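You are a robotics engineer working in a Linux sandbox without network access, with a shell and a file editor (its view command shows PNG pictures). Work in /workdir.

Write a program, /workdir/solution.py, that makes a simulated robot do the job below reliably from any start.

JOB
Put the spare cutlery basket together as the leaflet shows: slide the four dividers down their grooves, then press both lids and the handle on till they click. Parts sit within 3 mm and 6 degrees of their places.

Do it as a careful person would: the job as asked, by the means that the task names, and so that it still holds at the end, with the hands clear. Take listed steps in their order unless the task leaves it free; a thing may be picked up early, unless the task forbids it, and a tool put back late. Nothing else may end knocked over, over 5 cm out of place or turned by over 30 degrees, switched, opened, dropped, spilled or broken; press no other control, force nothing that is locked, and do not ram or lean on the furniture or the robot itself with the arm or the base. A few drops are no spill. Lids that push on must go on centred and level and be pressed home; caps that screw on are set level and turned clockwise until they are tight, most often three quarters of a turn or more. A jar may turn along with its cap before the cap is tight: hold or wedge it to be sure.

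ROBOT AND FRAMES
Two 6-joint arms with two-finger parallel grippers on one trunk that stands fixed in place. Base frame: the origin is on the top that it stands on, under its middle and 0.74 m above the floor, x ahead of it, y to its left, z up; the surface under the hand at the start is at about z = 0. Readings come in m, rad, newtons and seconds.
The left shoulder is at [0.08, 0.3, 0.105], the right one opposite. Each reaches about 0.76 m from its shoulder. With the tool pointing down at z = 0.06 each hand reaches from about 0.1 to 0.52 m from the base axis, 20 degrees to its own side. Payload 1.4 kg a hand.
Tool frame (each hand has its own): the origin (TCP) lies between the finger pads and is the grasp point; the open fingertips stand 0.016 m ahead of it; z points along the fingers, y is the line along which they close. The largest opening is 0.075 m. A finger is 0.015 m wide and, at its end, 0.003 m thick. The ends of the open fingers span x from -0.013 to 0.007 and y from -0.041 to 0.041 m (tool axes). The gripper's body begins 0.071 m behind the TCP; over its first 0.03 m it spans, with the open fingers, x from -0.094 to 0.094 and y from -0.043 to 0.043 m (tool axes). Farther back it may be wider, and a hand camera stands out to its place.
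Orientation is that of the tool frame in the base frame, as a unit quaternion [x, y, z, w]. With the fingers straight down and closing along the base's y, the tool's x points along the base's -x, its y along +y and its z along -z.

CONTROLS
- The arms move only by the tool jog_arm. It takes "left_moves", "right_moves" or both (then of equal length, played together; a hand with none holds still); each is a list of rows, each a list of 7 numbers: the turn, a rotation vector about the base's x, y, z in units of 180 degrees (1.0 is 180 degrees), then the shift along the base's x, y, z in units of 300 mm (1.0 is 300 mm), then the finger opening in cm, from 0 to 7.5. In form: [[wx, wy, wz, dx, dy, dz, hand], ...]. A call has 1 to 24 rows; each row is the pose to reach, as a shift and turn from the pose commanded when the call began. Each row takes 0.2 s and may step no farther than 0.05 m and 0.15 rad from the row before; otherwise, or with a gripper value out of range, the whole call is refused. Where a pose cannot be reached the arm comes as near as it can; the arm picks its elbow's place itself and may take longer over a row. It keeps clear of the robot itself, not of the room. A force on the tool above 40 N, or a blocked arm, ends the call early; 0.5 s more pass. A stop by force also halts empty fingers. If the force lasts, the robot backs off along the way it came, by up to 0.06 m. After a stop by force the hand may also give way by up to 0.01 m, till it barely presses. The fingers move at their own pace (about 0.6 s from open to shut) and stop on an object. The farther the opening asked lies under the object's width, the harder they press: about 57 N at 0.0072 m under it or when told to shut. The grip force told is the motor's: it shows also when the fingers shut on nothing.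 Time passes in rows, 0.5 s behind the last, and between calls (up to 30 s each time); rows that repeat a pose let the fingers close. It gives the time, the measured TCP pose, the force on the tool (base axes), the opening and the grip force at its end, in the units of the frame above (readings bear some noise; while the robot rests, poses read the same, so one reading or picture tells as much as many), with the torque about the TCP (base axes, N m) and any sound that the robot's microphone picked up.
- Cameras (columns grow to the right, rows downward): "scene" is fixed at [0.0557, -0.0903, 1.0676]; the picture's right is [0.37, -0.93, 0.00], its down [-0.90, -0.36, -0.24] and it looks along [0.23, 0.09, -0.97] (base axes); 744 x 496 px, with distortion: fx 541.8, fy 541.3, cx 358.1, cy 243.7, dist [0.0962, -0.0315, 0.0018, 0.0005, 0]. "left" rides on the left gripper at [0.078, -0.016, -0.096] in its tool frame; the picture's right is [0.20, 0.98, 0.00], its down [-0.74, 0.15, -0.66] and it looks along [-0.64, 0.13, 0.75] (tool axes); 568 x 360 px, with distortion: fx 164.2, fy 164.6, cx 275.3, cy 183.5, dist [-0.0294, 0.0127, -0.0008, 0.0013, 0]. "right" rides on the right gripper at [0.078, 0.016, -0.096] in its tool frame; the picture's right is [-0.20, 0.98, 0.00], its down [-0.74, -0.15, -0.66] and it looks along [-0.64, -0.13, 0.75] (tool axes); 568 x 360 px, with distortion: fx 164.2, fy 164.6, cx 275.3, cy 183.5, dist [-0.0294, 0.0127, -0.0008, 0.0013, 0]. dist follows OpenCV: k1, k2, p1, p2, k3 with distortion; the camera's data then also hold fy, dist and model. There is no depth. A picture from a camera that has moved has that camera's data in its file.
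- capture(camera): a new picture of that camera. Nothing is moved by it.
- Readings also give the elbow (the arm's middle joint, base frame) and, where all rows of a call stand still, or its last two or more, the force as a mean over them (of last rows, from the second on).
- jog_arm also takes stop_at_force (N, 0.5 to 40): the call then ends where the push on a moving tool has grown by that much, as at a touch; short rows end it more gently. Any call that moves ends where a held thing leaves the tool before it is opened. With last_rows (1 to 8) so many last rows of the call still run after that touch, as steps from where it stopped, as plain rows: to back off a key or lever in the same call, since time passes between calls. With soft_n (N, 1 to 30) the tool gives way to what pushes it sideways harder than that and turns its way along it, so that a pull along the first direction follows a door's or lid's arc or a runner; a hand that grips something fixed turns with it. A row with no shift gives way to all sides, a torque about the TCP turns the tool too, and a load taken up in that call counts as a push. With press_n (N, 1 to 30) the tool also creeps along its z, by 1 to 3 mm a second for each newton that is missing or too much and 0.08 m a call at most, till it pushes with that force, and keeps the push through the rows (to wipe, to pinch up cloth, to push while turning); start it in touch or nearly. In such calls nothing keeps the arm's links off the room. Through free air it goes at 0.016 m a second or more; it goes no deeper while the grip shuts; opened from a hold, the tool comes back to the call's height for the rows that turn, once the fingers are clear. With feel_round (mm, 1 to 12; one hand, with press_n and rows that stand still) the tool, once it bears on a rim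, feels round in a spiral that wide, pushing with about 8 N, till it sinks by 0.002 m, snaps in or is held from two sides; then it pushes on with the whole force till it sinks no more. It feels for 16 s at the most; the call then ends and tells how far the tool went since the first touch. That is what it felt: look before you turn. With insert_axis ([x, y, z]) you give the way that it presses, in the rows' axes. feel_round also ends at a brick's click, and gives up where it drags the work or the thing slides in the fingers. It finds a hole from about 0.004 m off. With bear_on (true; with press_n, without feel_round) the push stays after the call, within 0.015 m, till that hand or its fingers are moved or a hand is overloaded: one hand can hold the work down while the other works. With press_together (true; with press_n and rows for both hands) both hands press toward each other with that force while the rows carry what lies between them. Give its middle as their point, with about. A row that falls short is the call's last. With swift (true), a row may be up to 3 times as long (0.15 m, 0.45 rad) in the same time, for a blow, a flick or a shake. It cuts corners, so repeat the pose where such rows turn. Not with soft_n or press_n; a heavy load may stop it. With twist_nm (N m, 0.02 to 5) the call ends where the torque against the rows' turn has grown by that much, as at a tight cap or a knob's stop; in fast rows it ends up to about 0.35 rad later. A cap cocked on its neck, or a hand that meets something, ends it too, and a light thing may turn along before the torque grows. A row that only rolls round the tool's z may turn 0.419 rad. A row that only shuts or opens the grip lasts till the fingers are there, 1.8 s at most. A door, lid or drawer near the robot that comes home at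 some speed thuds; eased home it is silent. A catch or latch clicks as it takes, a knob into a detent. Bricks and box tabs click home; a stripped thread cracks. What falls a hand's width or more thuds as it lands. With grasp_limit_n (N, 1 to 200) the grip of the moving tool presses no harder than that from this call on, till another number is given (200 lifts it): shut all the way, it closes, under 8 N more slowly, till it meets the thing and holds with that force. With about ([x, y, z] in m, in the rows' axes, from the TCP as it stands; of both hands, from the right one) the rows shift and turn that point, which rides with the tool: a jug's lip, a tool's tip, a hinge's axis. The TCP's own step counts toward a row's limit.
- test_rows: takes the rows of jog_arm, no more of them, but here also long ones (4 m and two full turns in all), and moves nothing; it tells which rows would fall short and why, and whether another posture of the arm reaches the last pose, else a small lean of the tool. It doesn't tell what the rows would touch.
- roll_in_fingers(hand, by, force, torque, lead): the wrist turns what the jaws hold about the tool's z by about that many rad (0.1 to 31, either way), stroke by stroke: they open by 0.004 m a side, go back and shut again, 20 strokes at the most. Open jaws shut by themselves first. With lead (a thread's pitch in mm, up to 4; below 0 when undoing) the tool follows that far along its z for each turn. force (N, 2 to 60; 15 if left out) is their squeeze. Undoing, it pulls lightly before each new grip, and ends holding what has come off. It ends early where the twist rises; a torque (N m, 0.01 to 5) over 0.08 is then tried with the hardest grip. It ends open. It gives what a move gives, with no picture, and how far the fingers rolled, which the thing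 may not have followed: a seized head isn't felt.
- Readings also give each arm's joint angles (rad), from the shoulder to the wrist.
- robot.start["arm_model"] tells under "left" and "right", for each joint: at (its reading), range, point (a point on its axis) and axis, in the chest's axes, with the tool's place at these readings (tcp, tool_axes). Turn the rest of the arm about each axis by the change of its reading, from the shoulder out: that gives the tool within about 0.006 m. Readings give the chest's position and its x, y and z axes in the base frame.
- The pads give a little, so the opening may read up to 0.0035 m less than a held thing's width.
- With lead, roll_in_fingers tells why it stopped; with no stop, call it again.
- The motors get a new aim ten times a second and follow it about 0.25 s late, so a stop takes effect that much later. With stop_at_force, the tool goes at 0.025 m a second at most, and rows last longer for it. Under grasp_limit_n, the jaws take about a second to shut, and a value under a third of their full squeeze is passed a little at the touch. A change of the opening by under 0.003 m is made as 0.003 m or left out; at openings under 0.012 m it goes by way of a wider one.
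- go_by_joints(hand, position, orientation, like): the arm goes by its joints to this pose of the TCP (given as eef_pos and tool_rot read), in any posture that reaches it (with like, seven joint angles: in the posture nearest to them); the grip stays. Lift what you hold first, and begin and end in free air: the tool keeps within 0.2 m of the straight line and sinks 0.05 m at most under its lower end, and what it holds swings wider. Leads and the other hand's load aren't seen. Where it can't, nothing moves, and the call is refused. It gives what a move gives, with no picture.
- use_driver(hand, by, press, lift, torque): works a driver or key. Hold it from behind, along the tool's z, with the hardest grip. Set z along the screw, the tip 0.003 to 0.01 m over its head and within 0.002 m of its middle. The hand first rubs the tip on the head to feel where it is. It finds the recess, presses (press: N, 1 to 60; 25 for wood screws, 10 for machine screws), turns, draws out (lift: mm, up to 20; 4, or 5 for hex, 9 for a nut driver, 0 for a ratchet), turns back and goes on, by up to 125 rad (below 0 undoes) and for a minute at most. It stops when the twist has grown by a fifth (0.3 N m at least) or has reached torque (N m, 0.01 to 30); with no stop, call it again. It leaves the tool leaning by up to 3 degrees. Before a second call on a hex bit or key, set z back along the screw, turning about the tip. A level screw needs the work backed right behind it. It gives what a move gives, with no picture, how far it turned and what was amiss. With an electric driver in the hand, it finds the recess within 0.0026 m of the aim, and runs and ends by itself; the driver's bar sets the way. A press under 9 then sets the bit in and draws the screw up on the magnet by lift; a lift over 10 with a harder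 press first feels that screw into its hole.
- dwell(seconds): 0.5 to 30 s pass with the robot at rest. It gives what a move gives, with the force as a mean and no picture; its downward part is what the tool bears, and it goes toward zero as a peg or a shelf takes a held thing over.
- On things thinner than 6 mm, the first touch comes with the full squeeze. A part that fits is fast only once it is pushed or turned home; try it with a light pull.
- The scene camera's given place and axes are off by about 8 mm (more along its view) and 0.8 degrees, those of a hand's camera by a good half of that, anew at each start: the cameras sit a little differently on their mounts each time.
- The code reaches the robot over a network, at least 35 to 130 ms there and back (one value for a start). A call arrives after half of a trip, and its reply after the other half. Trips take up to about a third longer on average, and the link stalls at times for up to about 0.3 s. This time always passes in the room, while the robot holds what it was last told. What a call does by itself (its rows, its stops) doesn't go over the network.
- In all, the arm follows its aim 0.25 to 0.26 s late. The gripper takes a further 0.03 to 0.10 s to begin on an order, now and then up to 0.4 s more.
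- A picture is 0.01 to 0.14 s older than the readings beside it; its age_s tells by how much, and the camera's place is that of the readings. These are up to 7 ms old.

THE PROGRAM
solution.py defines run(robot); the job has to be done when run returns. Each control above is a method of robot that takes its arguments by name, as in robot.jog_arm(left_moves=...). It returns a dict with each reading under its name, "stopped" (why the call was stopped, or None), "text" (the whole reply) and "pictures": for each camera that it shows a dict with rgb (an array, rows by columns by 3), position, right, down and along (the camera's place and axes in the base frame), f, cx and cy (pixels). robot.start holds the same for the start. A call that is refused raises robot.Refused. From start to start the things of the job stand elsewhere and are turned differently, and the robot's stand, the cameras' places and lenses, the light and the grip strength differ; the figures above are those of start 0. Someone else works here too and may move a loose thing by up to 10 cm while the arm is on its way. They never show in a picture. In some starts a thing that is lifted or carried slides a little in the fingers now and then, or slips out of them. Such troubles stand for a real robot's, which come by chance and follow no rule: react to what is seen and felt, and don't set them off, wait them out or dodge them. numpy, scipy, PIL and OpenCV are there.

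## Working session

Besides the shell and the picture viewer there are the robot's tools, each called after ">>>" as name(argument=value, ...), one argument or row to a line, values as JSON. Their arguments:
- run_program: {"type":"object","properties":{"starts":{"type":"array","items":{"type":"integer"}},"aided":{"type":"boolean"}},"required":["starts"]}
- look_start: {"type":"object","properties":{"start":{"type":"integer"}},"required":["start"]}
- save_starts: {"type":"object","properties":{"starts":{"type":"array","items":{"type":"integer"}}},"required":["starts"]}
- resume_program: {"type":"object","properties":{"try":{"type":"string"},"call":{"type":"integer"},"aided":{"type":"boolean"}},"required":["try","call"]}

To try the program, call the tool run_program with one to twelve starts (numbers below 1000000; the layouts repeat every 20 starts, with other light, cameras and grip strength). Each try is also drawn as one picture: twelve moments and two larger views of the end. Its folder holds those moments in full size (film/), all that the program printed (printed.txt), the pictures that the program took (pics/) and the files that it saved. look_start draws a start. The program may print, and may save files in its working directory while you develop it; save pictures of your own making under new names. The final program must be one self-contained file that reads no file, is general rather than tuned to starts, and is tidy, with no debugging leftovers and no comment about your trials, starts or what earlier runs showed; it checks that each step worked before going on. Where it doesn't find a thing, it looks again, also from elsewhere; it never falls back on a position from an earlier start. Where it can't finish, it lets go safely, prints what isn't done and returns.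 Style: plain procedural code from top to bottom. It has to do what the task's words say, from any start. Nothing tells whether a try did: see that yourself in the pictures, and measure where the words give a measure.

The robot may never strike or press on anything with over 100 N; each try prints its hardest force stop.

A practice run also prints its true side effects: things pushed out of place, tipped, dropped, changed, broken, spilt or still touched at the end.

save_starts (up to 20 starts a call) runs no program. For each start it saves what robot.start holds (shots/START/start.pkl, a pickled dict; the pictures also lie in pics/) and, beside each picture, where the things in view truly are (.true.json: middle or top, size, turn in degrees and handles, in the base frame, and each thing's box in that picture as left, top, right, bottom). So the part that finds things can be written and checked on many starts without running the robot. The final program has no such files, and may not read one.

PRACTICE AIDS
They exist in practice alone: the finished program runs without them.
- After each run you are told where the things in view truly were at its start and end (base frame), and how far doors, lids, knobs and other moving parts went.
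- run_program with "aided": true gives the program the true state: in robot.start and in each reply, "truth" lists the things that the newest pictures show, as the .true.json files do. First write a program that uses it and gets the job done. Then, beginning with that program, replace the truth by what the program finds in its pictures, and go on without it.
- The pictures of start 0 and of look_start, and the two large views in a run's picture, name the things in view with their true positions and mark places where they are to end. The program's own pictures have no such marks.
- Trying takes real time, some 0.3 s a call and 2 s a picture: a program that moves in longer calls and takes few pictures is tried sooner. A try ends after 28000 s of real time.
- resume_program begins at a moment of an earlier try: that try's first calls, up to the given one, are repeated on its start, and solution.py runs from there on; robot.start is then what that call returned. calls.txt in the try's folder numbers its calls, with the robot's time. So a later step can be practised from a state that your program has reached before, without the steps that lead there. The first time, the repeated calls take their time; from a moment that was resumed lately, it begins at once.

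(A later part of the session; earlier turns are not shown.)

```bash
cd /workdir && ls && cat build.sh && cat src/a_shapes.py && cat src/b_see.py
```

```text
F1.pkl
F2.pkl
F3.pkl
T0.pkl
T1.pkl
T2.pkl
T3.pkl
T4.pkl
T5.pkl
T6.pkl
T7.pkl
basin.py
body.py
build.sh
camutil.py
dev.py
devlib.py
fing0.py
fing1.py
fing2.py
fing3.py
fing4.py
fit0.py
fit1.py
fit2.py
fit3.py
fitp.py
fr.py
kin.py
log.txt
mkset.py
models.py
o2.txt
o3.txt
ov.py
pfit.py
pics
pnp0.py
prof.py
reach.py
rect1.py
rect2.py
runs
set1.pkl
sh2.py
sheet.py
shots
solution.py
src
start0
t1.py
t2.py
t3.py
tint.py
tmount.py
toff.py
v
vis.py
zoom.py
#!/bin/sh
cd /workdir/src && cat a_shapes.py b_see.py c_belief.py d_move.py "$@" > ../solution.py
import cv2
import numpy as np
from scipy.spatial.transform import Rotation

np.seterr(divide="ignore", invalid="ignore")
RANDOM = np.random.default_rng(0)
MM, DEG = 0.001, np.pi / 180
HANDS = ("left", "right")


# ---------------------------------------------------------------- poses

def pose(p=(0, 0, 0), rot=None):
    T = np.eye(4)
    T[:3, 3] = p
    if rot is not None:
        T[:3, :3] = rot
    return T


def turn(w):
    return Rotation.from_rotvec(w).as_matrix()


def rotvec(R):
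    return Rotation.from_matrix(R).as_rotvec()


def at(x=0, y=0, z=0, yaw=0, pitch=0, roll=0):
    """A pose from millimetres and degrees about z, y and x."""
    return pose(np.array([x, y, z]) * MM, Rotation.from_euler("ZYX", [yaw, pitch, roll], degrees=True).as_matrix())


def inv(T):
    return pose(-T[:3, :3].T @ T[:3, 3], T[:3, :3].T)


def nudge(T, d):
    """T shifted by d[:3] and turned by d[3:], both in its own axes."""
    return T @ pose(d[:3], turn(d[3:]))


def offset(A, B):
    """The nudge that takes pose A to pose B."""
    D = inv(A) @ B
    return np.r_[D[:3, 3], rotvec(D[:3, :3])]


def apply(T, X):
    return np.asarray(X, float) @ T[:3, :3].T + T[:3, 3]


def adjoint(T):
    R = T[:3, :3]
    return np.block([[R, np.cross(T[:3, 3], R.T).T], [np.zeros((3, 3)), R]])


def spread(shift, angle):
    """The covariance of a nudge, from deviations in millimetres and degrees."""
    return np.diag(np.r_[np.broadcast_to(shift, 3) * MM, np.broadcast_to(angle, 3) * DEG] ** 2)


# ---------------------------------------------------------------- the shapes of the kit (mm)

GREY, TEAL, BLACK, WOOD, WHITE, SLATE, GREEN, FLOOR, SHADE, INNER = range(1, 11)
COLOURS = np.float32([(190, 175, 160), (130, 121, 115), (22, 36, 28), (28, 20, 10), (200, 165, 115),
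                      (215, 203, 193), (105, 100, 98), (47, 72, 65), (115, 110, 108), (30, 24, 20), (105, 98, 92)])


def box(stuff, x, y, z, holes=None, cuts=()):
    """A block. holes: (axis, edges, edges) of a lattice through it; cuts: (normal, point) of bevels."""
    lo, hi = np.sort(np.array([x, y, z], float), axis=1).T * MM
    corners = np.array([[(lo, hi)[(n >> k) & 1][k] for k in range(3)] for n in range(8)])
    if holes:
        holes = (holes[0], np.float32(holes[1]) * MM, np.float32(holes[2]) * MM)
    cuts = [(np.array(n) / np.linalg.norm(n), np.array(p) * MM) for n, p in cuts]
    return dict(stuff=stuff, lo=lo, hi=hi, corners=corners, holes=holes, cuts=cuts)


def taper(stuff, z, one, other):
    """A block that goes from one rectangle (x0, x1, y0, y1) at z[0] to another at z[1]."""
    both, cuts = np.array([one, other], float), []
    for k in range(4):
        normal, point = np.zeros(3), np.array([0, 0, z[0]], float)
        normal[k // 2], normal[2], point[k // 2] = 1, (one[k] - other[k]) / (z[1] - z[0]), one[k]
        cuts.append((normal if k % 2 else -normal, point))
    return box(stuff, (both[:, 0].min(), both[:, 1].max()), (both[:, 2].min(), both[:, 3].max()), z, cuts=cuts)


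def lattice(first, last, count, bar):
    """Edges of `count` holes between two limits, parted by bars."""
    lines = np.linspace(first, last, count + 1)
    return np.r_[first, np.ravel(lines[1:-1, None] + [-bar / 2, bar / 2]), last]


def shell_shape():
    rows, columns = lattice(12, 82, 4, 2.1), lattice(-97, 97, 15, 2)
    blocks = [box(INNER, (-2, 2), (-102, 102), (0, 90), (0, columns, lattice(9, 85, 4, 2.1))),
              box(FLOOR, (-53, 53), (-102, 102), (3.8, 4),
                  (2, lattice(-54.1, 54.1, 15, 3.05), lattice(-103.4, 103.4, 29, 3.05))),
              box(SHADE, (-53, 53), (-102, 102), (0, 3.7))]
    for s in (-1, 1):
        blocks += [box(GREY, (s * 56, s * 53), (-105, 105), (0, 90), (0, columns, rows)),
                   box(GREY, (-53, 53), (s * 105, s * 102), (0, 90), (1, lattice(-45, 45, 7, 2), rows)),
                   box(GREY, (-11.5, 11.5), (s * 105, s * 122), (63.6, 90),
                       (2, [-8.35, 8.35], sorted([s * 108.2, s * 118.8])))]
        blocks += [box(TEAL, x, (y + e * 2.5, y + e * 5.6), (4, 82), cuts=[((0, -e * 6, 2.1), (0, y + e * 2.5, 76))])
                   for x in ((s * 2, s * 7), (s * 48, s * 53)) for y in (-36, 36) for e in (-1, 1)]
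    return blocks


def board_shape():
    blocks = []
    for s in (-1, 1):
        blocks.append(box(BLACK, (-64.4, 64.4), (s * 105.5, s * 113.4), (0, 13.8)))
        blocks += [box(BLACK, (e * 56.5, e * 64.4), (s * 75.3, s * 105.5), (0, 13.8)) for e in (-1, 1)]
        blocks += [box(BLACK, (22.4, 77.6), (y + s * 2.3, y + s * 9.4), (0, 21.6)) for y in (200, 255, 310, 365)]
        blocks.append(box(BLACK, (127.1, 162.9), (240 + s * 99.3, 240 + s * 127.5), (0, 15.5)))
    return blocks + [box(WOOD, (-90, 230), (-430, 430), (-22, 0))]


def divider_shape():
    return [box(WHITE, (-24.9, 24.9), (-2, 2), (0, 78), (1, lattice(-18.6, 18.6, 4, 1.55), lattice(8.4, 71.5, 5, 1.6))),
            box(WHITE, (-14.1, 14.1), (-2.05, 2.05), (60.6, 71.5))]


def lid_shape():
    blocks = [box(SLATE, (-27.3, 27.3), (-103.7, 103.7), (7, 11.5),
                  (2, lattice(-22.95, 22.95, 2, 4.15), lattice(-100.5, 100.5, 13, 3.65))),
              box(SLATE, (-3, 3), (-15.3, 15.3), (11.5, 24.5))]
    for y in (-96.7, 96.7):
        plug = np.array([-24.4, 24.4, y - 4.1, y + 4.1])
        blocks += [box(SLATE, plug[:2], plug[2:], (1.6, 7)), taper(SLATE, (0, 1.6), plug + [1.6, -1.6, 1.6, -1.6], plug)]
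    return blocks


def handle_shape():
    blocks = [box(GREEN, (-x, x), (y - half, y + half), z) for y in (-113.5, 113.5)
              for x, half, z in ((7.8, 5, (0, 23)), (8.9, 5.3, (23, 88.1)))]
    ys = np.linspace(-113.5, 113.5, 11)
    zs = 99.9 - 13.1 * (ys / 113.5) ** 2
    for y0, y1, z0, z1 in zip(ys, ys[1:], zs, zs[1:]):
        up = np.array([0, z0 - z1, y1 - y0])
        blocks.append(box(GREEN, (-8.9, 8.9), (y0, y1), (min(z0, z1) - 11, max(z0, z1) + 1),
                          cuts=[(up, (0, y0, z0)), (-up, (0, y0, z0 - 9.9))]))
    return blocks


# A finger from its tip back: z, its edge towards the camera, its far edge and its thickness.
FINGER = np.array([(15, 7.3, -3.9, 2.65), (0, 8.3, -17, 4.4), (-13, 8.4, -25.1, 6.7), (-32, 9.6, -38.9, 13.2),
                   (-50, 8.9, -43.2, 21.5), (-64, 10, -45, 24)])


def hand_shape(opening):
    blocks = [box(BLACK, (-45, 12), (-62, 62), (-200, -62)), box(BLACK, (12, 100), (-30, 30), (-125, -78))]
    for s in (-1, 1):
        cuts = [(far, near, *sorted([s * opening / 2, s * (opening / 2 + thick)])) for z, near, far, thick in FINGER]
        blocks += [taper(BLACK, FINGER[k:k + 2, 0], cuts[k], cuts[k + 1]) for k in range(len(FINGER) - 1)]
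    return blocks


DIVIDERS = ["divider 1", "divider 2", "divider 3", "divider 4"]
LIDS = ["lid 1", "lid 2"]
PARTS = DIVIDERS + LIDS + ["handle"]
SHAPES = {"shell": shell_shape(), "board": board_shape(), "handle": handle_shape(),
          **dict.fromkeys(DIVIDERS, divider_shape()), **dict.fromkeys(LIDS, lid_shape())}
# Where the kit's board keeps the parts, seen from the middle of the shell's foot.
STORED = dict(zip(PARTS, [at(50, y) for y in (365, 310, 255, 200)] + [at(35, -280), at(125, -280), at(145, 240)]))

SEATS = dict(zip(PARTS, [at(x, y, 4) for y in (36, -36) for x in (27.5, -27.5)]
                 + [at(-27.5, 0, 83.4), at(27.5, 0, 83.4), at(0, 0, 68)]))

# ---------------------------------------------------------------- drawing the shapes and matching them to a picture

TILE = 14
EDGES = np.array([(n, n | k) for n in range(8) for k in (1, 2, 4) if not n & k])


def pixel_span(corners, u, v):
    """Rows and columns of the ray grid that a block (corners in camera axes) may cover."""
    near = 0.01
    if corners[:, 2].max() <= near:
        return None
    if corners[:, 2].min() < near:
        a, b = corners[EDGES[:, 0]], corners[EDGES[:, 1]]
        cross = (a[:, 2] < near) != (b[:, 2] < near)
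        a, b = a[cross], b[cross]
        corners = np.vstack([corners[corners[:, 2] >= near],
                             a + (b - a) * ((near - a[:, 2]) / (b[:, 2] - a[:, 2]))[:, None]])
    x, y = corners[:, 0] / corners[:, 2], corners[:, 1] / corners[:, 2]
    x0, x1 = np.searchsorted(u, [x.min(), x.max()])
    y0, y1 = np.searchsorted(v, [y.min(), y.max()])
    return (slice(y0, y1), slice(x0, x1)) if x1 > x0 and y1 > y0 else None


def render(u, v, bodies):
    """Ray-casts bodies [(blocks, pose in the camera)]: kind of face, depth and body number for each ray."""
    depth = np.full((len(v), len(u)), 9, np.float32)
    label = np.zeros(depth.shape, np.uint8)
    owner = np.full(depth.shape, -1, np.int8)
    for number, (blocks, T) in enumerate(bodies):
        R = np.float32(T[:3, :3].T)
        eye = np.float32(-R @ T[:3, 3])
        for b in blocks:
            span = pixel_span(apply(T, b["corners"]), u, v)
            if span is None:
                continue
            ray = [R[k, 0] * u[None, span[1]] + (R[k, 1] * v[span[0], None] + R[k, 2] + np.float32(1e-7))
                   for k in range(3)]
            ends = [(np.float32(b["lo"][k] - eye[k]) / ray[k], np.float32(b["hi"][k] - eye[k]) / ray[k])
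                    for k in range(3)]
            enter = [np.minimum(*e) for e in ends]
            t = np.maximum(np.maximum(enter[0], enter[1]), enter[2])
            leave = np.minimum(np.minimum(np.maximum(*ends[0]), np.maximum(*ends[1])), np.maximum(*ends[2]))
            hit = (t < leave) & (t > 0) & (t < depth[span])
            if not hit.any():
                continue
            t, leave, ray = t[hit], leave[hit], np.array([r[hit] for r in ray])
            axis = np.where(t == enter[1][hit], 1, 2 * (t == enter[2][hit]))
            if b["holes"]:
                inside, walls = axis == b["holes"][0], []
                across = [k for k in range(3) if k != b["holes"][0]]
                for k, edges in zip(across, b["holes"][1:]):
                    cell = np.searchsorted(edges, eye[k] + t * ray[k])
                    inside &= cell % 2 == 1
                    walls.append((edges.take(cell - (ray[k] < 0), mode="clip") - eye[k]) / ray[k])
                t = np.where(inside, np.minimum(*walls), t)
                axis = np.where(inside, np.where(walls[0] < walls[1], *across), axis)
            face = 2 * axis + (np.take_along_axis(ray, axis[None], 0)[0] < 0)
            for normal, point in b["cuts"]:
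                slope = np.float32(normal) @ ray
                cut = np.float32(normal @ (point - eye)) / slope
                main = np.argmax(np.abs(normal))
                face = np.where((slope < 0) & (cut > t), 2 * main + (normal[main] > 0), face)
                t = np.where(slope < 0, np.maximum(t, cut), t)
                leave = np.where(slope > 0, np.minimum(leave, cut), leave)
            seen = (t < leave) & (t < depth[span][hit])
            hit[hit] = seen
            depth[span][hit] = t[seen]
            label[span][hit] = 6 * b["stuff"] + face[seen]
            owner[span][hit] = number
    return label, depth, owner


def straighten(pic):
    """A picture as an ideal pinhole view, with the camera's pose as the robot reads it."""
    K = np.array([[pic["f"], 0, pic["cx"]], [0, pic.get("fy", pic["f"]), pic["cy"]], [0, 0, 1.0]])
    size = pic["rgb"].shape[1::-1]
    mx, my = cv2.initUndistortRectifyMap(K, np.array(pic.get("dist", np.zeros(5)), float), None, K, size, cv2.CV_32F)
    image = cv2.remap(np.float32(pic["rgb"]), mx, my, cv2.INTER_CUBIC, borderMode=cv2.BORDER_REPLICATE)
    valid = (mx > 0) & (my > 0) & (mx < size[0] - 1) & (my < size[1] - 1)
    axes = Rotation.from_matrix(np.array([pic["right"], pic["down"], pic["along"]]).T).as_matrix()
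    return dict(image=np.clip(image, 0, 255), valid=valid, K=K, read=pose(pic["position"], axes))


def project(view, X):
    """Pixels of points given in the camera's axes."""
    return X[..., :2] / np.maximum(X[..., 2:], 1e-3) * np.diag(view["K"])[:2] + view["K"][:2, 2]


def ray_grid(view, window=None, shrink=1, fine=1):
    """Ray slopes for a window (left, top, columns, rows) of shrunken pixels, `fine` rays across each."""
    window = window or (0, 0, *view["valid"].shape[::-1])
    K = view["K"]
    return [np.float32((window[k] - 0.5 + (np.arange(window[k + 2] * fine) + 0.5) * shrink / fine - K[k, 2]) / K[k, k])
            for k in (0, 1)]


def window_round(view, bodies, shrink):
    """The part of the picture, in whole tiles of shrunken pixels, that holds the bodies."""
    u, v = ray_grid(view)
    spans = [s for blocks, T in bodies for b in blocks if (s := pixel_span(apply(T, b["corners"]), u, v))]
    if not spans:
        return None
    out, step = [], TILE * shrink
    for k, size in ((1, len(u)), (0, len(v))):
        lo = max(0, min(s[k].start for s in spans) - 4 * shrink)
        hi = min(size, max(s[k].stop for s in spans) + 4 * shrink)
        count = min(-(-(hi - lo) // step), size // step)
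        out.append((min(lo, size - count * step), count * TILE))
    return out[0][0], out[1][0], out[0][1], out[1][1]


def shrunk(image, window, shrink):
    x0, y0, w, h = window
    return cv2.resize(np.float32(image[y0:y0 + h * shrink, x0:x0 + w * shrink]), (w, h), interpolation=cv2.INTER_AREA)


def coverage(view, window, shrink, bodies):
    """How much of each pixel each kind of face covers; the kinds; each pixel's point and body."""
    fine, size = max(2, shrink), window[2:]
    label, depth, owner = render(*ray_grid(view, window, shrink, fine), bodies)
    kinds = np.nonzero(np.bincount(label.ravel()))[0]
    cover = np.stack([cv2.resize(cv2.compare(label, int(n), cv2.CMP_EQ), size, interpolation=cv2.INTER_AREA)
                      for n in kinds], -1)
    cover = cv2.GaussianBlur(np.float32(cover) / 255, (0, 0), 0.85).reshape(cover.shape)
    # An edge moves with the nearer of the two surfaces that meet at it; the bare board yields to what is on it.
    key = np.float32(np.floor(depth * 1e4) * 32 + owner + 1 + 2 ** 20 * (label // 6 == WOOD))
    key = cv2.erode(key, np.ones((2 * fine + 1, 2 * fine + 1), np.uint8))[fine // 2::fine, fine // 2::fine] % 2 ** 20
    u, v = ray_grid(view, window, shrink)
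    rays = np.stack(np.broadcast_arrays(u[None], v[:, None], np.float32(1)), -1)
    return cover, kinds, rays * np.maximum(key // 32 * 1e-4, 0.01)[..., None], np.int8(key % 32 - 1)


def tiles(a):
    h, w = a.shape[0] // TILE, a.shape[1] // TILE
    return a.reshape(h, TILE, w, TILE, -1).swapaxes(1, 2).reshape(h * w, TILE * TILE, -1)


def slopes(a):
    return [tiles(cv2.Sobel(a, -1, *d, ksize=1, scale=0.5).reshape(a.shape)) for d in ((1, 0), (0, 1))]


def compare(view, bodies, wanted, shrink):
    """Compares a picture with the drawn bodies, each tile having its own colours for the kinds of face.
    For each wanted body in sight: the normal equations of its nudge, how well its edges agree, their amount."""
    window = window_round(view, [bodies[n] for n in wanted], shrink)
    if window is None:
        return {}
    image = cv2.GaussianBlur(shrunk(view["image"], window, shrink), (0, 0), 0.5 if shrink == 1 else 0.8)
    cover, kinds, points, owner = coverage(view, window, shrink, bodies)
    valid = (shrunk(view["valid"], window, shrink) > 0.9)
    edgy = tiles((cover.max(2) < 0.9) & valid)
    busy = (edgy & np.isin(tiles(owner), wanted)).sum((1, 2)) > 6
    if not busy.any():
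        return {}
    real, steps = [s[busy] for s in slopes(image)], [s[busy] for s in slopes(cover)]
    valid, image, points, owner, cover = (tiles(a)[busy] for a in (valid, image, points, owner, cover))
    edgy, cover, image = edgy[busy], cover * valid, image * valid
    gram, moment = cover.swapaxes(1, 2) @ cover, cover.swapaxes(1, 2) @ image
    eye = np.eye(len(kinds), dtype=np.float32)
    usual = np.linalg.solve(gram.sum(0) + eye, moment.sum(0) + COLOURS[kinds // 6])
    stiff = 0.3 if shrink == 1 else 2.0
    solver = np.linalg.inv(gram + stiff * eye)
    colours = solver @ (moment + stiff * usual)
    rest = image - cover @ colours
    square = (rest ** 2).mean(2, keepdims=True)
    weight = valid / np.sqrt(square.sum(1, keepdims=True) / valid.sum(1, keepdims=True) + 6 + square / 3)
    drawn = [s @ colours for s in steps]
    found = {}
    for n in wanted:
        mine = (owner == n) & valid
        amount = (mine & edgy).sum((1, 2))
        t = amount > 6
        if not t.any():
            continue
        T, X, mine = np.float32(bodies[n][1]), points[t], mine[t]
        moves = np.stack([np.broadcast_to(T[:3, k], X.shape) for k in range(3)]
                         + [np.cross(T[:3, k], X - T[:3, 3]) for k in range(3)], -1)
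        z = X[..., 2:, None]
        flow = (moves[..., :2, :] - X[..., :2, None] / z * moves[..., 2:, :]) / z * np.float32(view["K"][0, 0] / shrink)
        jac = -sum((drawn[k][t] * mine)[..., None] * flow[..., k:k + 1, :] for k in (0, 1))
        flat = jac.reshape(len(jac), TILE * TILE, -1)
        jac = (flat - cover[t] @ (solver[t] @ (cover[t].swapaxes(1, 2) @ flat))).reshape(jac.shape)
        jac = np.float64((jac * weight[t][..., None]).reshape(-1, 6))
        both, one, other = (sum((a[t] * b[t] * mine).sum((1, 2)) for a, b in zip(p, q))
                            for p, q in ((real, drawn), (real, real), (drawn, drawn)))
        agreement = np.average(both / np.sqrt(one * other + 1e-3), weights=amount[t])
        found[n] = jac.T @ jac, jac.T @ (rest[t] * weight[t]).ravel(), agreement, amount.sum() * shrink
    return found


def tint(rgb):
    """Brightness and two hues; a change of light shifts each of them alike all over."""
    return np.log(rgb + 20) @ np.float32([[0.33, 1.5, -2], [0.33, 0, 4], [0.33, -1.5, -2]])


def hunt(view, bodies, wanted, cov, shrink, tries=400):
    """Tries random nudges of the first wanted body, the others riding along. Gives the best one and its score."""
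    window = window_round(view, [bodies[n] for n in wanted], shrink)
    if window is None:
        return np.zeros(6), -1
    cover, kinds, points, owner = coverage(view, window, shrink, bodies)
    expected = tint(cover @ COLOURS[kinds // 6])
    # Sample the wanted bodies and the ground just round them, leaving out the bare board.
    mine = np.isin(owner, wanted) & (cover[..., kinds // 6 != WOOD].sum(2) > 0.3)
    ring = cv2.dilate(np.uint8(mine), np.ones((5, 5), np.uint8)) > 0
    nearest = cv2.erode(np.where(mine, points[..., 2], 9), np.ones((5, 5), np.uint8))
    points = points * np.where(mine, 1, nearest / points[..., 2])[..., None]
    pick = np.flatnonzero(ring & (shrunk(view["valid"], window, shrink) > 0.5))
    if len(pick) < 30:
        return np.zeros(6), -1
    pick = RANDOM.permutation(pick)[:500]
    T = bodies[wanted[0]][1]
    X, expected = apply(inv(T), points.reshape(-1, 3)[pick]), expected.reshape(-1, 3)[pick]
    seen = np.dstack([tint(cv2.GaussianBlur(view["image"], (0, 0), 0.8 * shrink)), np.float32(view["valid"])])
    root = np.linalg.cholesky(cov + 1e-12 * np.eye(6))
    draws = RANDOM.normal(size=(3 * tries, 6))
    draws[0] = 0
    for _ in range(8):
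        d = draws @ root.T
        moved = X @ (T[:3, :3] @ turn(d[:, 3:])).swapaxes(1, 2) + apply(T, d[:, :3])[:, None]
        got = cv2.remap(seen, np.float32(project(view, moved)), None, cv2.INTER_LINEAR)
        use = np.float32(got[..., 3:] > 0.99)
        count = use.sum(1, keepdims=True) + 1e-3
        a, b = ((c - (c * use).sum(1, keepdims=True) / count) * use for c in (got[..., :3], expected))
        score = 2 * (a * b).sum((1, 2)) / ((a * a + b * b).sum((1, 2)) + 1e-3)
        score = score * np.minimum(1, count.ravel() / (0.7 * len(pick))) - 0.002 * (draws ** 2).sum(1)
        order = np.argsort(-score)[:25]
        best, top = draws[order], score[order[0]]
        a, b, c = (best[RANDOM.integers(len(best), size=tries)] for _ in range(3))
        draws = np.vstack([best, a + 0.5 * (b - c) + 0.03 * RANDOM.normal(size=(tries, 6))])
    return root @ best[0], top


def find_mount(views, nominal):
    """The camera's true pose on its hand, from the outlines of the dark open fingers."""
    def outline(X, view, opening):
        """Pixels along the outlines, and the directions that lead off the fingers."""
        ends, steps = [], np.linspace(0.1, 0.9, 5)[:, None, None]
        z, near, far, thick = FINGER[:5].T
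        for s in (-1, 1):
            outer, inner = np.c_[near, s * (opening / 2 + thick), z], np.c_[far, np.full(5, s * opening / 2), z]
            ends += [(outer[k], outer[k + 1], (0, s, 0)) for k in range(4)]
            ends += [(inner[k], inner[k + 1], (0, -s, 0)) for k in range(4)]
            ends.append((outer[0], (near[0], s * opening / 2, z[0]), (0, 0, 1)))
        a, b, out = np.array(ends).swapaxes(0, 1)
        a, b, out = (project(view, apply(inv(X), p * MM)) for p in (a, b, a + out))
        normal = (b - a)[:, ::-1] * [1, -1] / np.linalg.norm(b - a, axis=1)[:, None]
        normal *= np.sign((normal * (out - a)).sum(1))[:, None]
        return (a + steps * (b - a)).reshape(-1, 2), np.tile(normal, (len(steps), 1))

    prior, d = np.linalg.inv(spread((4, 4, 7), 0.3)), np.zeros(6)
    for reach in (24, 24, 16, 12, 8, 6, 4, 3, 2, 2):
        H, g = prior.copy(), -prior @ d
        for view, opening in views:
            pixel, normal = outline(nudge(nominal, d), view, opening)
            along = np.arange(-reach - 1, reach + 1.1, 0.25)
            profile = cv2.remap(cv2.GaussianBlur(view["image"].mean(2), (0, 0), 0.5),
                                np.float32(pixel[:, None] + normal[:, None] * along[:, None]), None, cv2.INTER_LINEAR)
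            rise = (profile[:, 8:] - profile[:, :-8]) * (profile[:, :-8] < 90)
            miss = along[4:-4][rise.argmax(1)]
            jac = np.array([((outline(nudge(nominal, d + e), view, opening)[0] - pixel) * normal).sum(1) / 1e-4
                            for e in np.eye(6) * 1e-4]).T
            weight = (rise.max(1) > 20) * (pixel[:, 1] < 262) / (0.2 + (reach / 8) ** 2) / (1 + (5 * miss / reach) ** 2)
            H, g = H + jac.T @ (jac * weight[:, None]), g + jac.T @ (miss * weight)
        d += np.linalg.solve(H, g)
    return nudge(nominal, d)
```

```bash
cd /workdir && cat src/c_belief.py
```

```text
# ---------------------------------------------------------------- the arms

JOINTS = [0, 1, 3, 4, 5, 6]


def read_tool(reading, hand):
    return pose(reading[hand + "_eef_pos"], Rotation.from_quat(reading[hand + "_tool_rot"]).as_matrix())


def new_arm(start, hand):
    model, chest = start["arm_model"][hand], np.array(start["chest position"])
    axes = np.array(model["axis"])[JOINTS]
    view, tool = straighten(start["pictures"][hand]), read_tool(start, hand)
    arm = dict(zero=np.array(model["at"])[JOINTS], range=np.array(model["range"])[JOINTS],
               points=np.array(model["point"])[JOINTS] + chest, axes=axes / np.linalg.norm(axes, axis=1)[:, None],
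               tool=pose(np.array(model["tcp"]) + chest, Rotation.from_matrix(np.array(model["tool_axes"]).T).as_matrix()),
               command=tool, bias=np.zeros(6), opening=1000 * start[hand + "_finger_gap"], read_mount=inv(tool) @ view["read"])
    arm["mount"] = find_mount([(view, arm["opening"])], arm["read_mount"])
    arm["q"] = arm["q_seen"] = joints_for(arm, tool, arm["zero"])[0]
    return arm


def forward(arm, q):
    """The tool's pose at these joint angles, and its nudge per radian of each joint."""
    T, axes, points = np.eye(4), [], []
    for axis, point, R in zip(arm["axes"], arm["points"], turn(arm["axes"] * (q - arm["zero"])[:, None])):
        axes.append(T[:3, :3] @ axis)
        points.append(apply(T, point))
        T = T @ pose(point - R @ point, R)
    T = T @ arm["tool"]
    return T, np.hstack([np.cross(axes, T[:3, 3] - points) @ T[:3, :3], axes @ T[:3, :3]]).T


def joints_for(arm, goal, q):
    """Joint angles for a tool pose, and how far they keep from their limits."""
    for _ in range(40):
        T, jac = forward(arm, q)
        miss = offset(T, goal)
        if np.abs(miss).max() < 1e-5:
            return q, np.minimum(q - arm["range"][:, 0], arm["range"][:, 1] - q).min()
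        step = np.linalg.solve(jac.T @ jac + 1e-6 * np.eye(6), jac.T @ miss)
        q = q + step * min(1, 0.4 / np.abs(step).max())
    return q, -1


def nearest_joints(arm, goal, q):
    """Joint angles within their limits for a tool pose; where that can't be had, the tool leans."""
    lo, hi = (arm["range"] + [0.03, -0.03]).T
    weights, q = np.array([1, 1, 1, 0.02, 0.02, 0.02]), np.clip(q, lo, hi)
    for _ in range(30):
        T, jac = forward(arm, q)
        jac, miss, free = jac * weights[:, None], offset(T, goal) * weights, np.ones(6)
        for _ in range(2):
            step = np.linalg.solve((jac * free).T @ (jac * free) + 1e-6 * np.eye(6), (jac * free).T @ miss)
            free *= ~((q <= lo) & (step < 0) | (q >= hi) & (step > 0))
        q = np.clip(q + step * min(1, 0.3 / np.abs(step).max()), lo, hi)
        if np.abs(step).max() < 1e-4:
            break
    return q


# ---------------------------------------------------------------- what the robot believes (a Kalman filter)
# The unknowns: each arm's joint errors, the shell's pose in the base frame, and the pose of the board
# and of each part on its parent, which is the shell or the hand that holds it.

THINGS = ["shell", "board"] + PARTS
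SLOT = {name: slice(6 * k, 6 * k + 6) for k, name in enumerate([*HANDS] + THINGS)}
SIZE = 6 * len(SLOT)
GOOD, CLEAR = 0.6, 0.73


def new_world(robot):
    w = dict(robot=robot, reading=robot.start, arms={hand: new_arm(robot.start, hand) for hand in HANDS},
             est={**STORED, "board": at(), "shell": at(280, 0, 22), **dict.fromkeys(HANDS, np.zeros(6))},
             parent=dict.fromkeys(THINGS[1:], "shell"), cov=np.zeros((SIZE, SIZE)), lost=set(), snaps=0)
    for hand in HANDS:
        doubt(w, hand, np.eye(6) * (2.2 * DEG) ** 2)
    doubt(w, "shell", spread((0, 0, 1), (0.2, 0.2, 0)))
    doubt(w, "board", spread((0.4, 0.4, 0.05), (0.02, 0.02, 0.1)))
    for name in PARTS:
        doubt(w, name, spread((1, 0.5, 0.1), (0.5, 0.5, 0.5)))
    return w


def doubt(w, name, cov):
    w["cov"][SLOT[name], SLOT[name]] += cov


def shifted(est, dx):
    return {name: x + dx[SLOT[name]] if name in HANDS else nudge(x, dx[SLOT[name]]) for name, x in est.items()}


def frame(w, name, est=None):
    """The pose of a thing or a tool in the base frame, and how it depends on the unknowns."""
    est = est or w["est"]
    jac = np.zeros((6, SIZE))
    if name in HANDS:
        T, jac[:, SLOT[name]] = forward(w["arms"][name], w["arms"][name]["q"] + est[name])
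        return T, jac
    T, jac[:, SLOT[name]] = est[name], np.eye(6)
    if name == "shell":
        return T, jac
    above, above_jac = frame(w, w["parent"][name], est)
    return above @ T, jac + adjoint(inv(T)) @ above_jac


def relative(w, name, to, est=None):
    (A, jac_a), (B, jac_b) = frame(w, to, est), frame(w, name, est)
    T = inv(A) @ B
    return T, jac_b - adjoint(inv(T)) @ jac_a


def where(w, name, to="shell"):
    return relative(w, name, to)[0]


def drift(w):
    """Joint errors change with the posture, and a carried part may shift in the fingers."""
    for hand, arm in w["arms"].items():
        way = np.linalg.norm(arm["q"] - arm["q_seen"])
        arm["q_seen"] = arm["q"]
        if way > 1e-3:
            doubt(w, hand, np.eye(6) * (min(0.08 + 1.2 * way, 0.8) * DEG) ** 2)
            for name in PARTS:
                if w["parent"][name] == hand:
                    doubt(w, name, spread(0.4, 0.6))


def hand_over(w, name, parent, cov):
    """From now on the part rides on another parent."""
    drift(w)
    change = np.eye(SIZE)
    w["est"][name], change[SLOT[name]] = relative(w, name, parent)
    w["parent"][name], w["cov"] = parent, change @ w["cov"] @ change.T
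    doubt(w, name, cov)


def in_camera(w, view, est):
    """The things as bodies to draw, and how their poses in the camera depend on the unknowns."""
    camera = inv(w["arms"][view["hand"]]["mount"])
    frames = [relative(w, name, view["hand"], est) for name in THINGS]
    return ([([] if name in w["lost"] else SHAPES[name], camera @ T) for name, (T, _) in zip(THINGS, frames)],
            [jac for _, jac in frames])


def listen(w, reply):
    w["snaps"] += sum(line.count("snap") + line.count("click") for line in reply["text"].split("\n") if "heard" in line)


def snap(w, hand):
    """A new picture, with the two hands masked out."""
    reply, arm = w["robot"].capture(camera=hand), w["arms"][hand]
    view = straighten(reply["pictures"][hand])
    listen(w, reply)
    view["hand"] = hand
    arm["q"] = joints_for(arm, view["read"] @ inv(arm["read_mount"]), arm["q"])[0]
    drift(w)
    for other in HANDS:
        body = hand_shape(1000 * w["reading"][other + "_finger_gap"]), inv(arm["mount"]) @ where(w, other, hand)
        covered = np.uint8(render(*ray_grid(view), [body])[0])
        view["valid"] &= cv2.dilate(covered, np.ones((5, 5) if other == hand else (9, 9), np.uint8)) == 0
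    return view


def rough(w, view, names, shrink, dx):
    """Moves the estimate to where a random search finds these things. Gives the new shift and the score."""
    bodies, jacs = in_camera(w, view, shifted(w["est"], dx))
    wanted = [THINGS.index(name) for name in names]
    jac = jacs[wanted[0]]
    cov = jac @ w["cov"] @ jac.T + spread(0.2, 0.1)
    d, score = hunt(view, bodies, wanted, 1.5 * cov, shrink)
    return dx + w["cov"] @ jac.T @ np.linalg.solve(cov, d), score


def fine(w, view, names, levels, dx):
    """Fits the things to the picture, starting from the shift dx. Gives the shift, its covariance and the fits."""
    for count, shrink in enumerate(levels):
        bodies, jacs = in_camera(w, view, shifted(w["est"], dx))
        found = compare(view, bodies, [THINGS.index(name) for name in names], shrink)
        H, g, fits = np.zeros((SIZE, SIZE)), np.zeros(SIZE), dict.fromkeys(names, (0, 0))
        for n, (own_H, own_g, agreement, amount) in found.items():
            fits[THINGS[n]] = agreement, amount
            if amount > 150 and agreement > 0.55 * count / len(levels):
                soften = 0.05 * np.linalg.inv(np.eye(6) + 0.05 * own_H @ spread(0.1 * shrink, 0.05 * shrink))
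                H += jacs[n].T @ soften @ own_H @ jacs[n]
                g += jacs[n].T @ soften @ own_g * 1.4
        cov = np.linalg.solve(np.eye(SIZE) + w["cov"] @ H, w["cov"])
        dx = cov @ (g + H @ dx)
    return dx, (cov + cov.T) / 2, fits


def accept(w, dx, cov):
    w["est"], w["cov"] = shifted(w["est"], dx), cov


def agreement_of(fits, names):
    agreement, amount = np.array([fits.get(name, (0, 0)) for name in names]).T
    return agreement @ amount / (amount.sum() + 50)


def resting(w):
    return [name for name in THINGS if name not in w["lost"] and w["parent"].get(name) not in HANDS]


def find_kit(w, view):
    """Searches the table in front of the robot for the kit."""
    doubt(w, "shell", spread((45, 45, 0), (0, 0, 12)))
    known, tried = w["est"]["shell"], []
    for x in (200, 280, 360):
        for y in range(-240, 241, 80):
            w["est"]["shell"] = at(x, y, 22)
            dx, score = rough(w, view, resting(w), 4, np.zeros(SIZE))
            tried.append((score, w["est"]["shell"], dx))
    for _, w["est"]["shell"], dx in sorted(tried, key=lambda t: -t[0])[:4]:
        dx = rough(w, view, resting(w), 3, dx)[0]
        dx, cov, fits = fine(w, view, resting(w), (4, 4, 2, 2, 2, 1, 1, 1), dx)
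        if agreement_of(fits, ["shell"]) > GOOD + 0.05:
            accept(w, dx, cov)
            return True
    w["est"]["shell"] = known
    return False


def in_sight(w, view, name):
    """How unsure a thing's pose in this camera is."""
    jac = relative(w, name, view["hand"])[1]
    return jac, jac @ w["cov"] @ jac.T + spread(0.2, 0.1)


def match(w, view):
    """Brings the belief in line with a picture. Tells how well each thing fits, or None if the kit isn't there."""
    names = [name for name in THINGS if name not in w["lost"]]
    jac, cov = in_sight(w, view, "shell")
    sure, tried = np.trace(cov[3:, 3:]) < (0.7 * DEG) ** 2, []
    # The lattices look alike a bar further on, so a middling fit is weighed against other beginnings.
    for start in ["as is"] * int(sure) + ["coarse search", "search", 15, -15]:
        dx = np.zeros(SIZE)
        if start == "coarse search":
            dx = fine(w, view, resting(w), (4, 4, 4), rough(w, view, resting(w), 4, dx)[0])[0]
        elif start == "search":
            dx = rough(w, view, resting(w), 3, dx)[0]
        elif start != "as is":
            dx = max(tried, key=lambda t: t[0])[1] + w["cov"] @ jac.T @ np.linalg.solve(cov, [0, start * MM, 0, 0, 0, 0])
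        dx, _, fits = fine(w, view, names, (2, 2), dx)
        tried.append((agreement_of(fits, resting(w)) - 0.001 * jac @ dx @ np.linalg.solve(cov, jac @ dx), dx))
        if tried[-1][0] > CLEAR + 0.05 * (not sure):
            break
    dx, cov, fits = fine(w, view, names, (1, 1, 1), max(tried, key=lambda t: t[0])[1])
    print('   tried', ' '.join('%.2f' % t[0] for t in tried), '-> %.2f' % agreement_of(fits, resting(w)), end='')
    if agreement_of(fits, resting(w)) < GOOD:
        doubt(w, view["hand"], np.eye(6) * (0.4 * DEG) ** 2)
        return None
    accept(w, dx, cov)
    return fits


def refit(w, view, name, cov):
    """Searches round a part's believed pose, as far as cov says. Keeps the result if the part fits well."""
    before = w["cov"].copy()
    doubt(w, name, cov)
    for shrink in (3, 2):
        dx = rough(w, view, [name], shrink, np.zeros(SIZE))[0]
        dx, after, fits = fine(w, view, [name], (2, 2, 2, 1, 1, 1), dx)
        print('   refit', name, '%.2f/%d' % fits[name], fmt(six(dx[SLOT[name]])))
        if fits[name][0] > CLEAR and fits[name][1] > 150:
            accept(w, dx, after)
            return True
    w["cov"] = before
    return False
```

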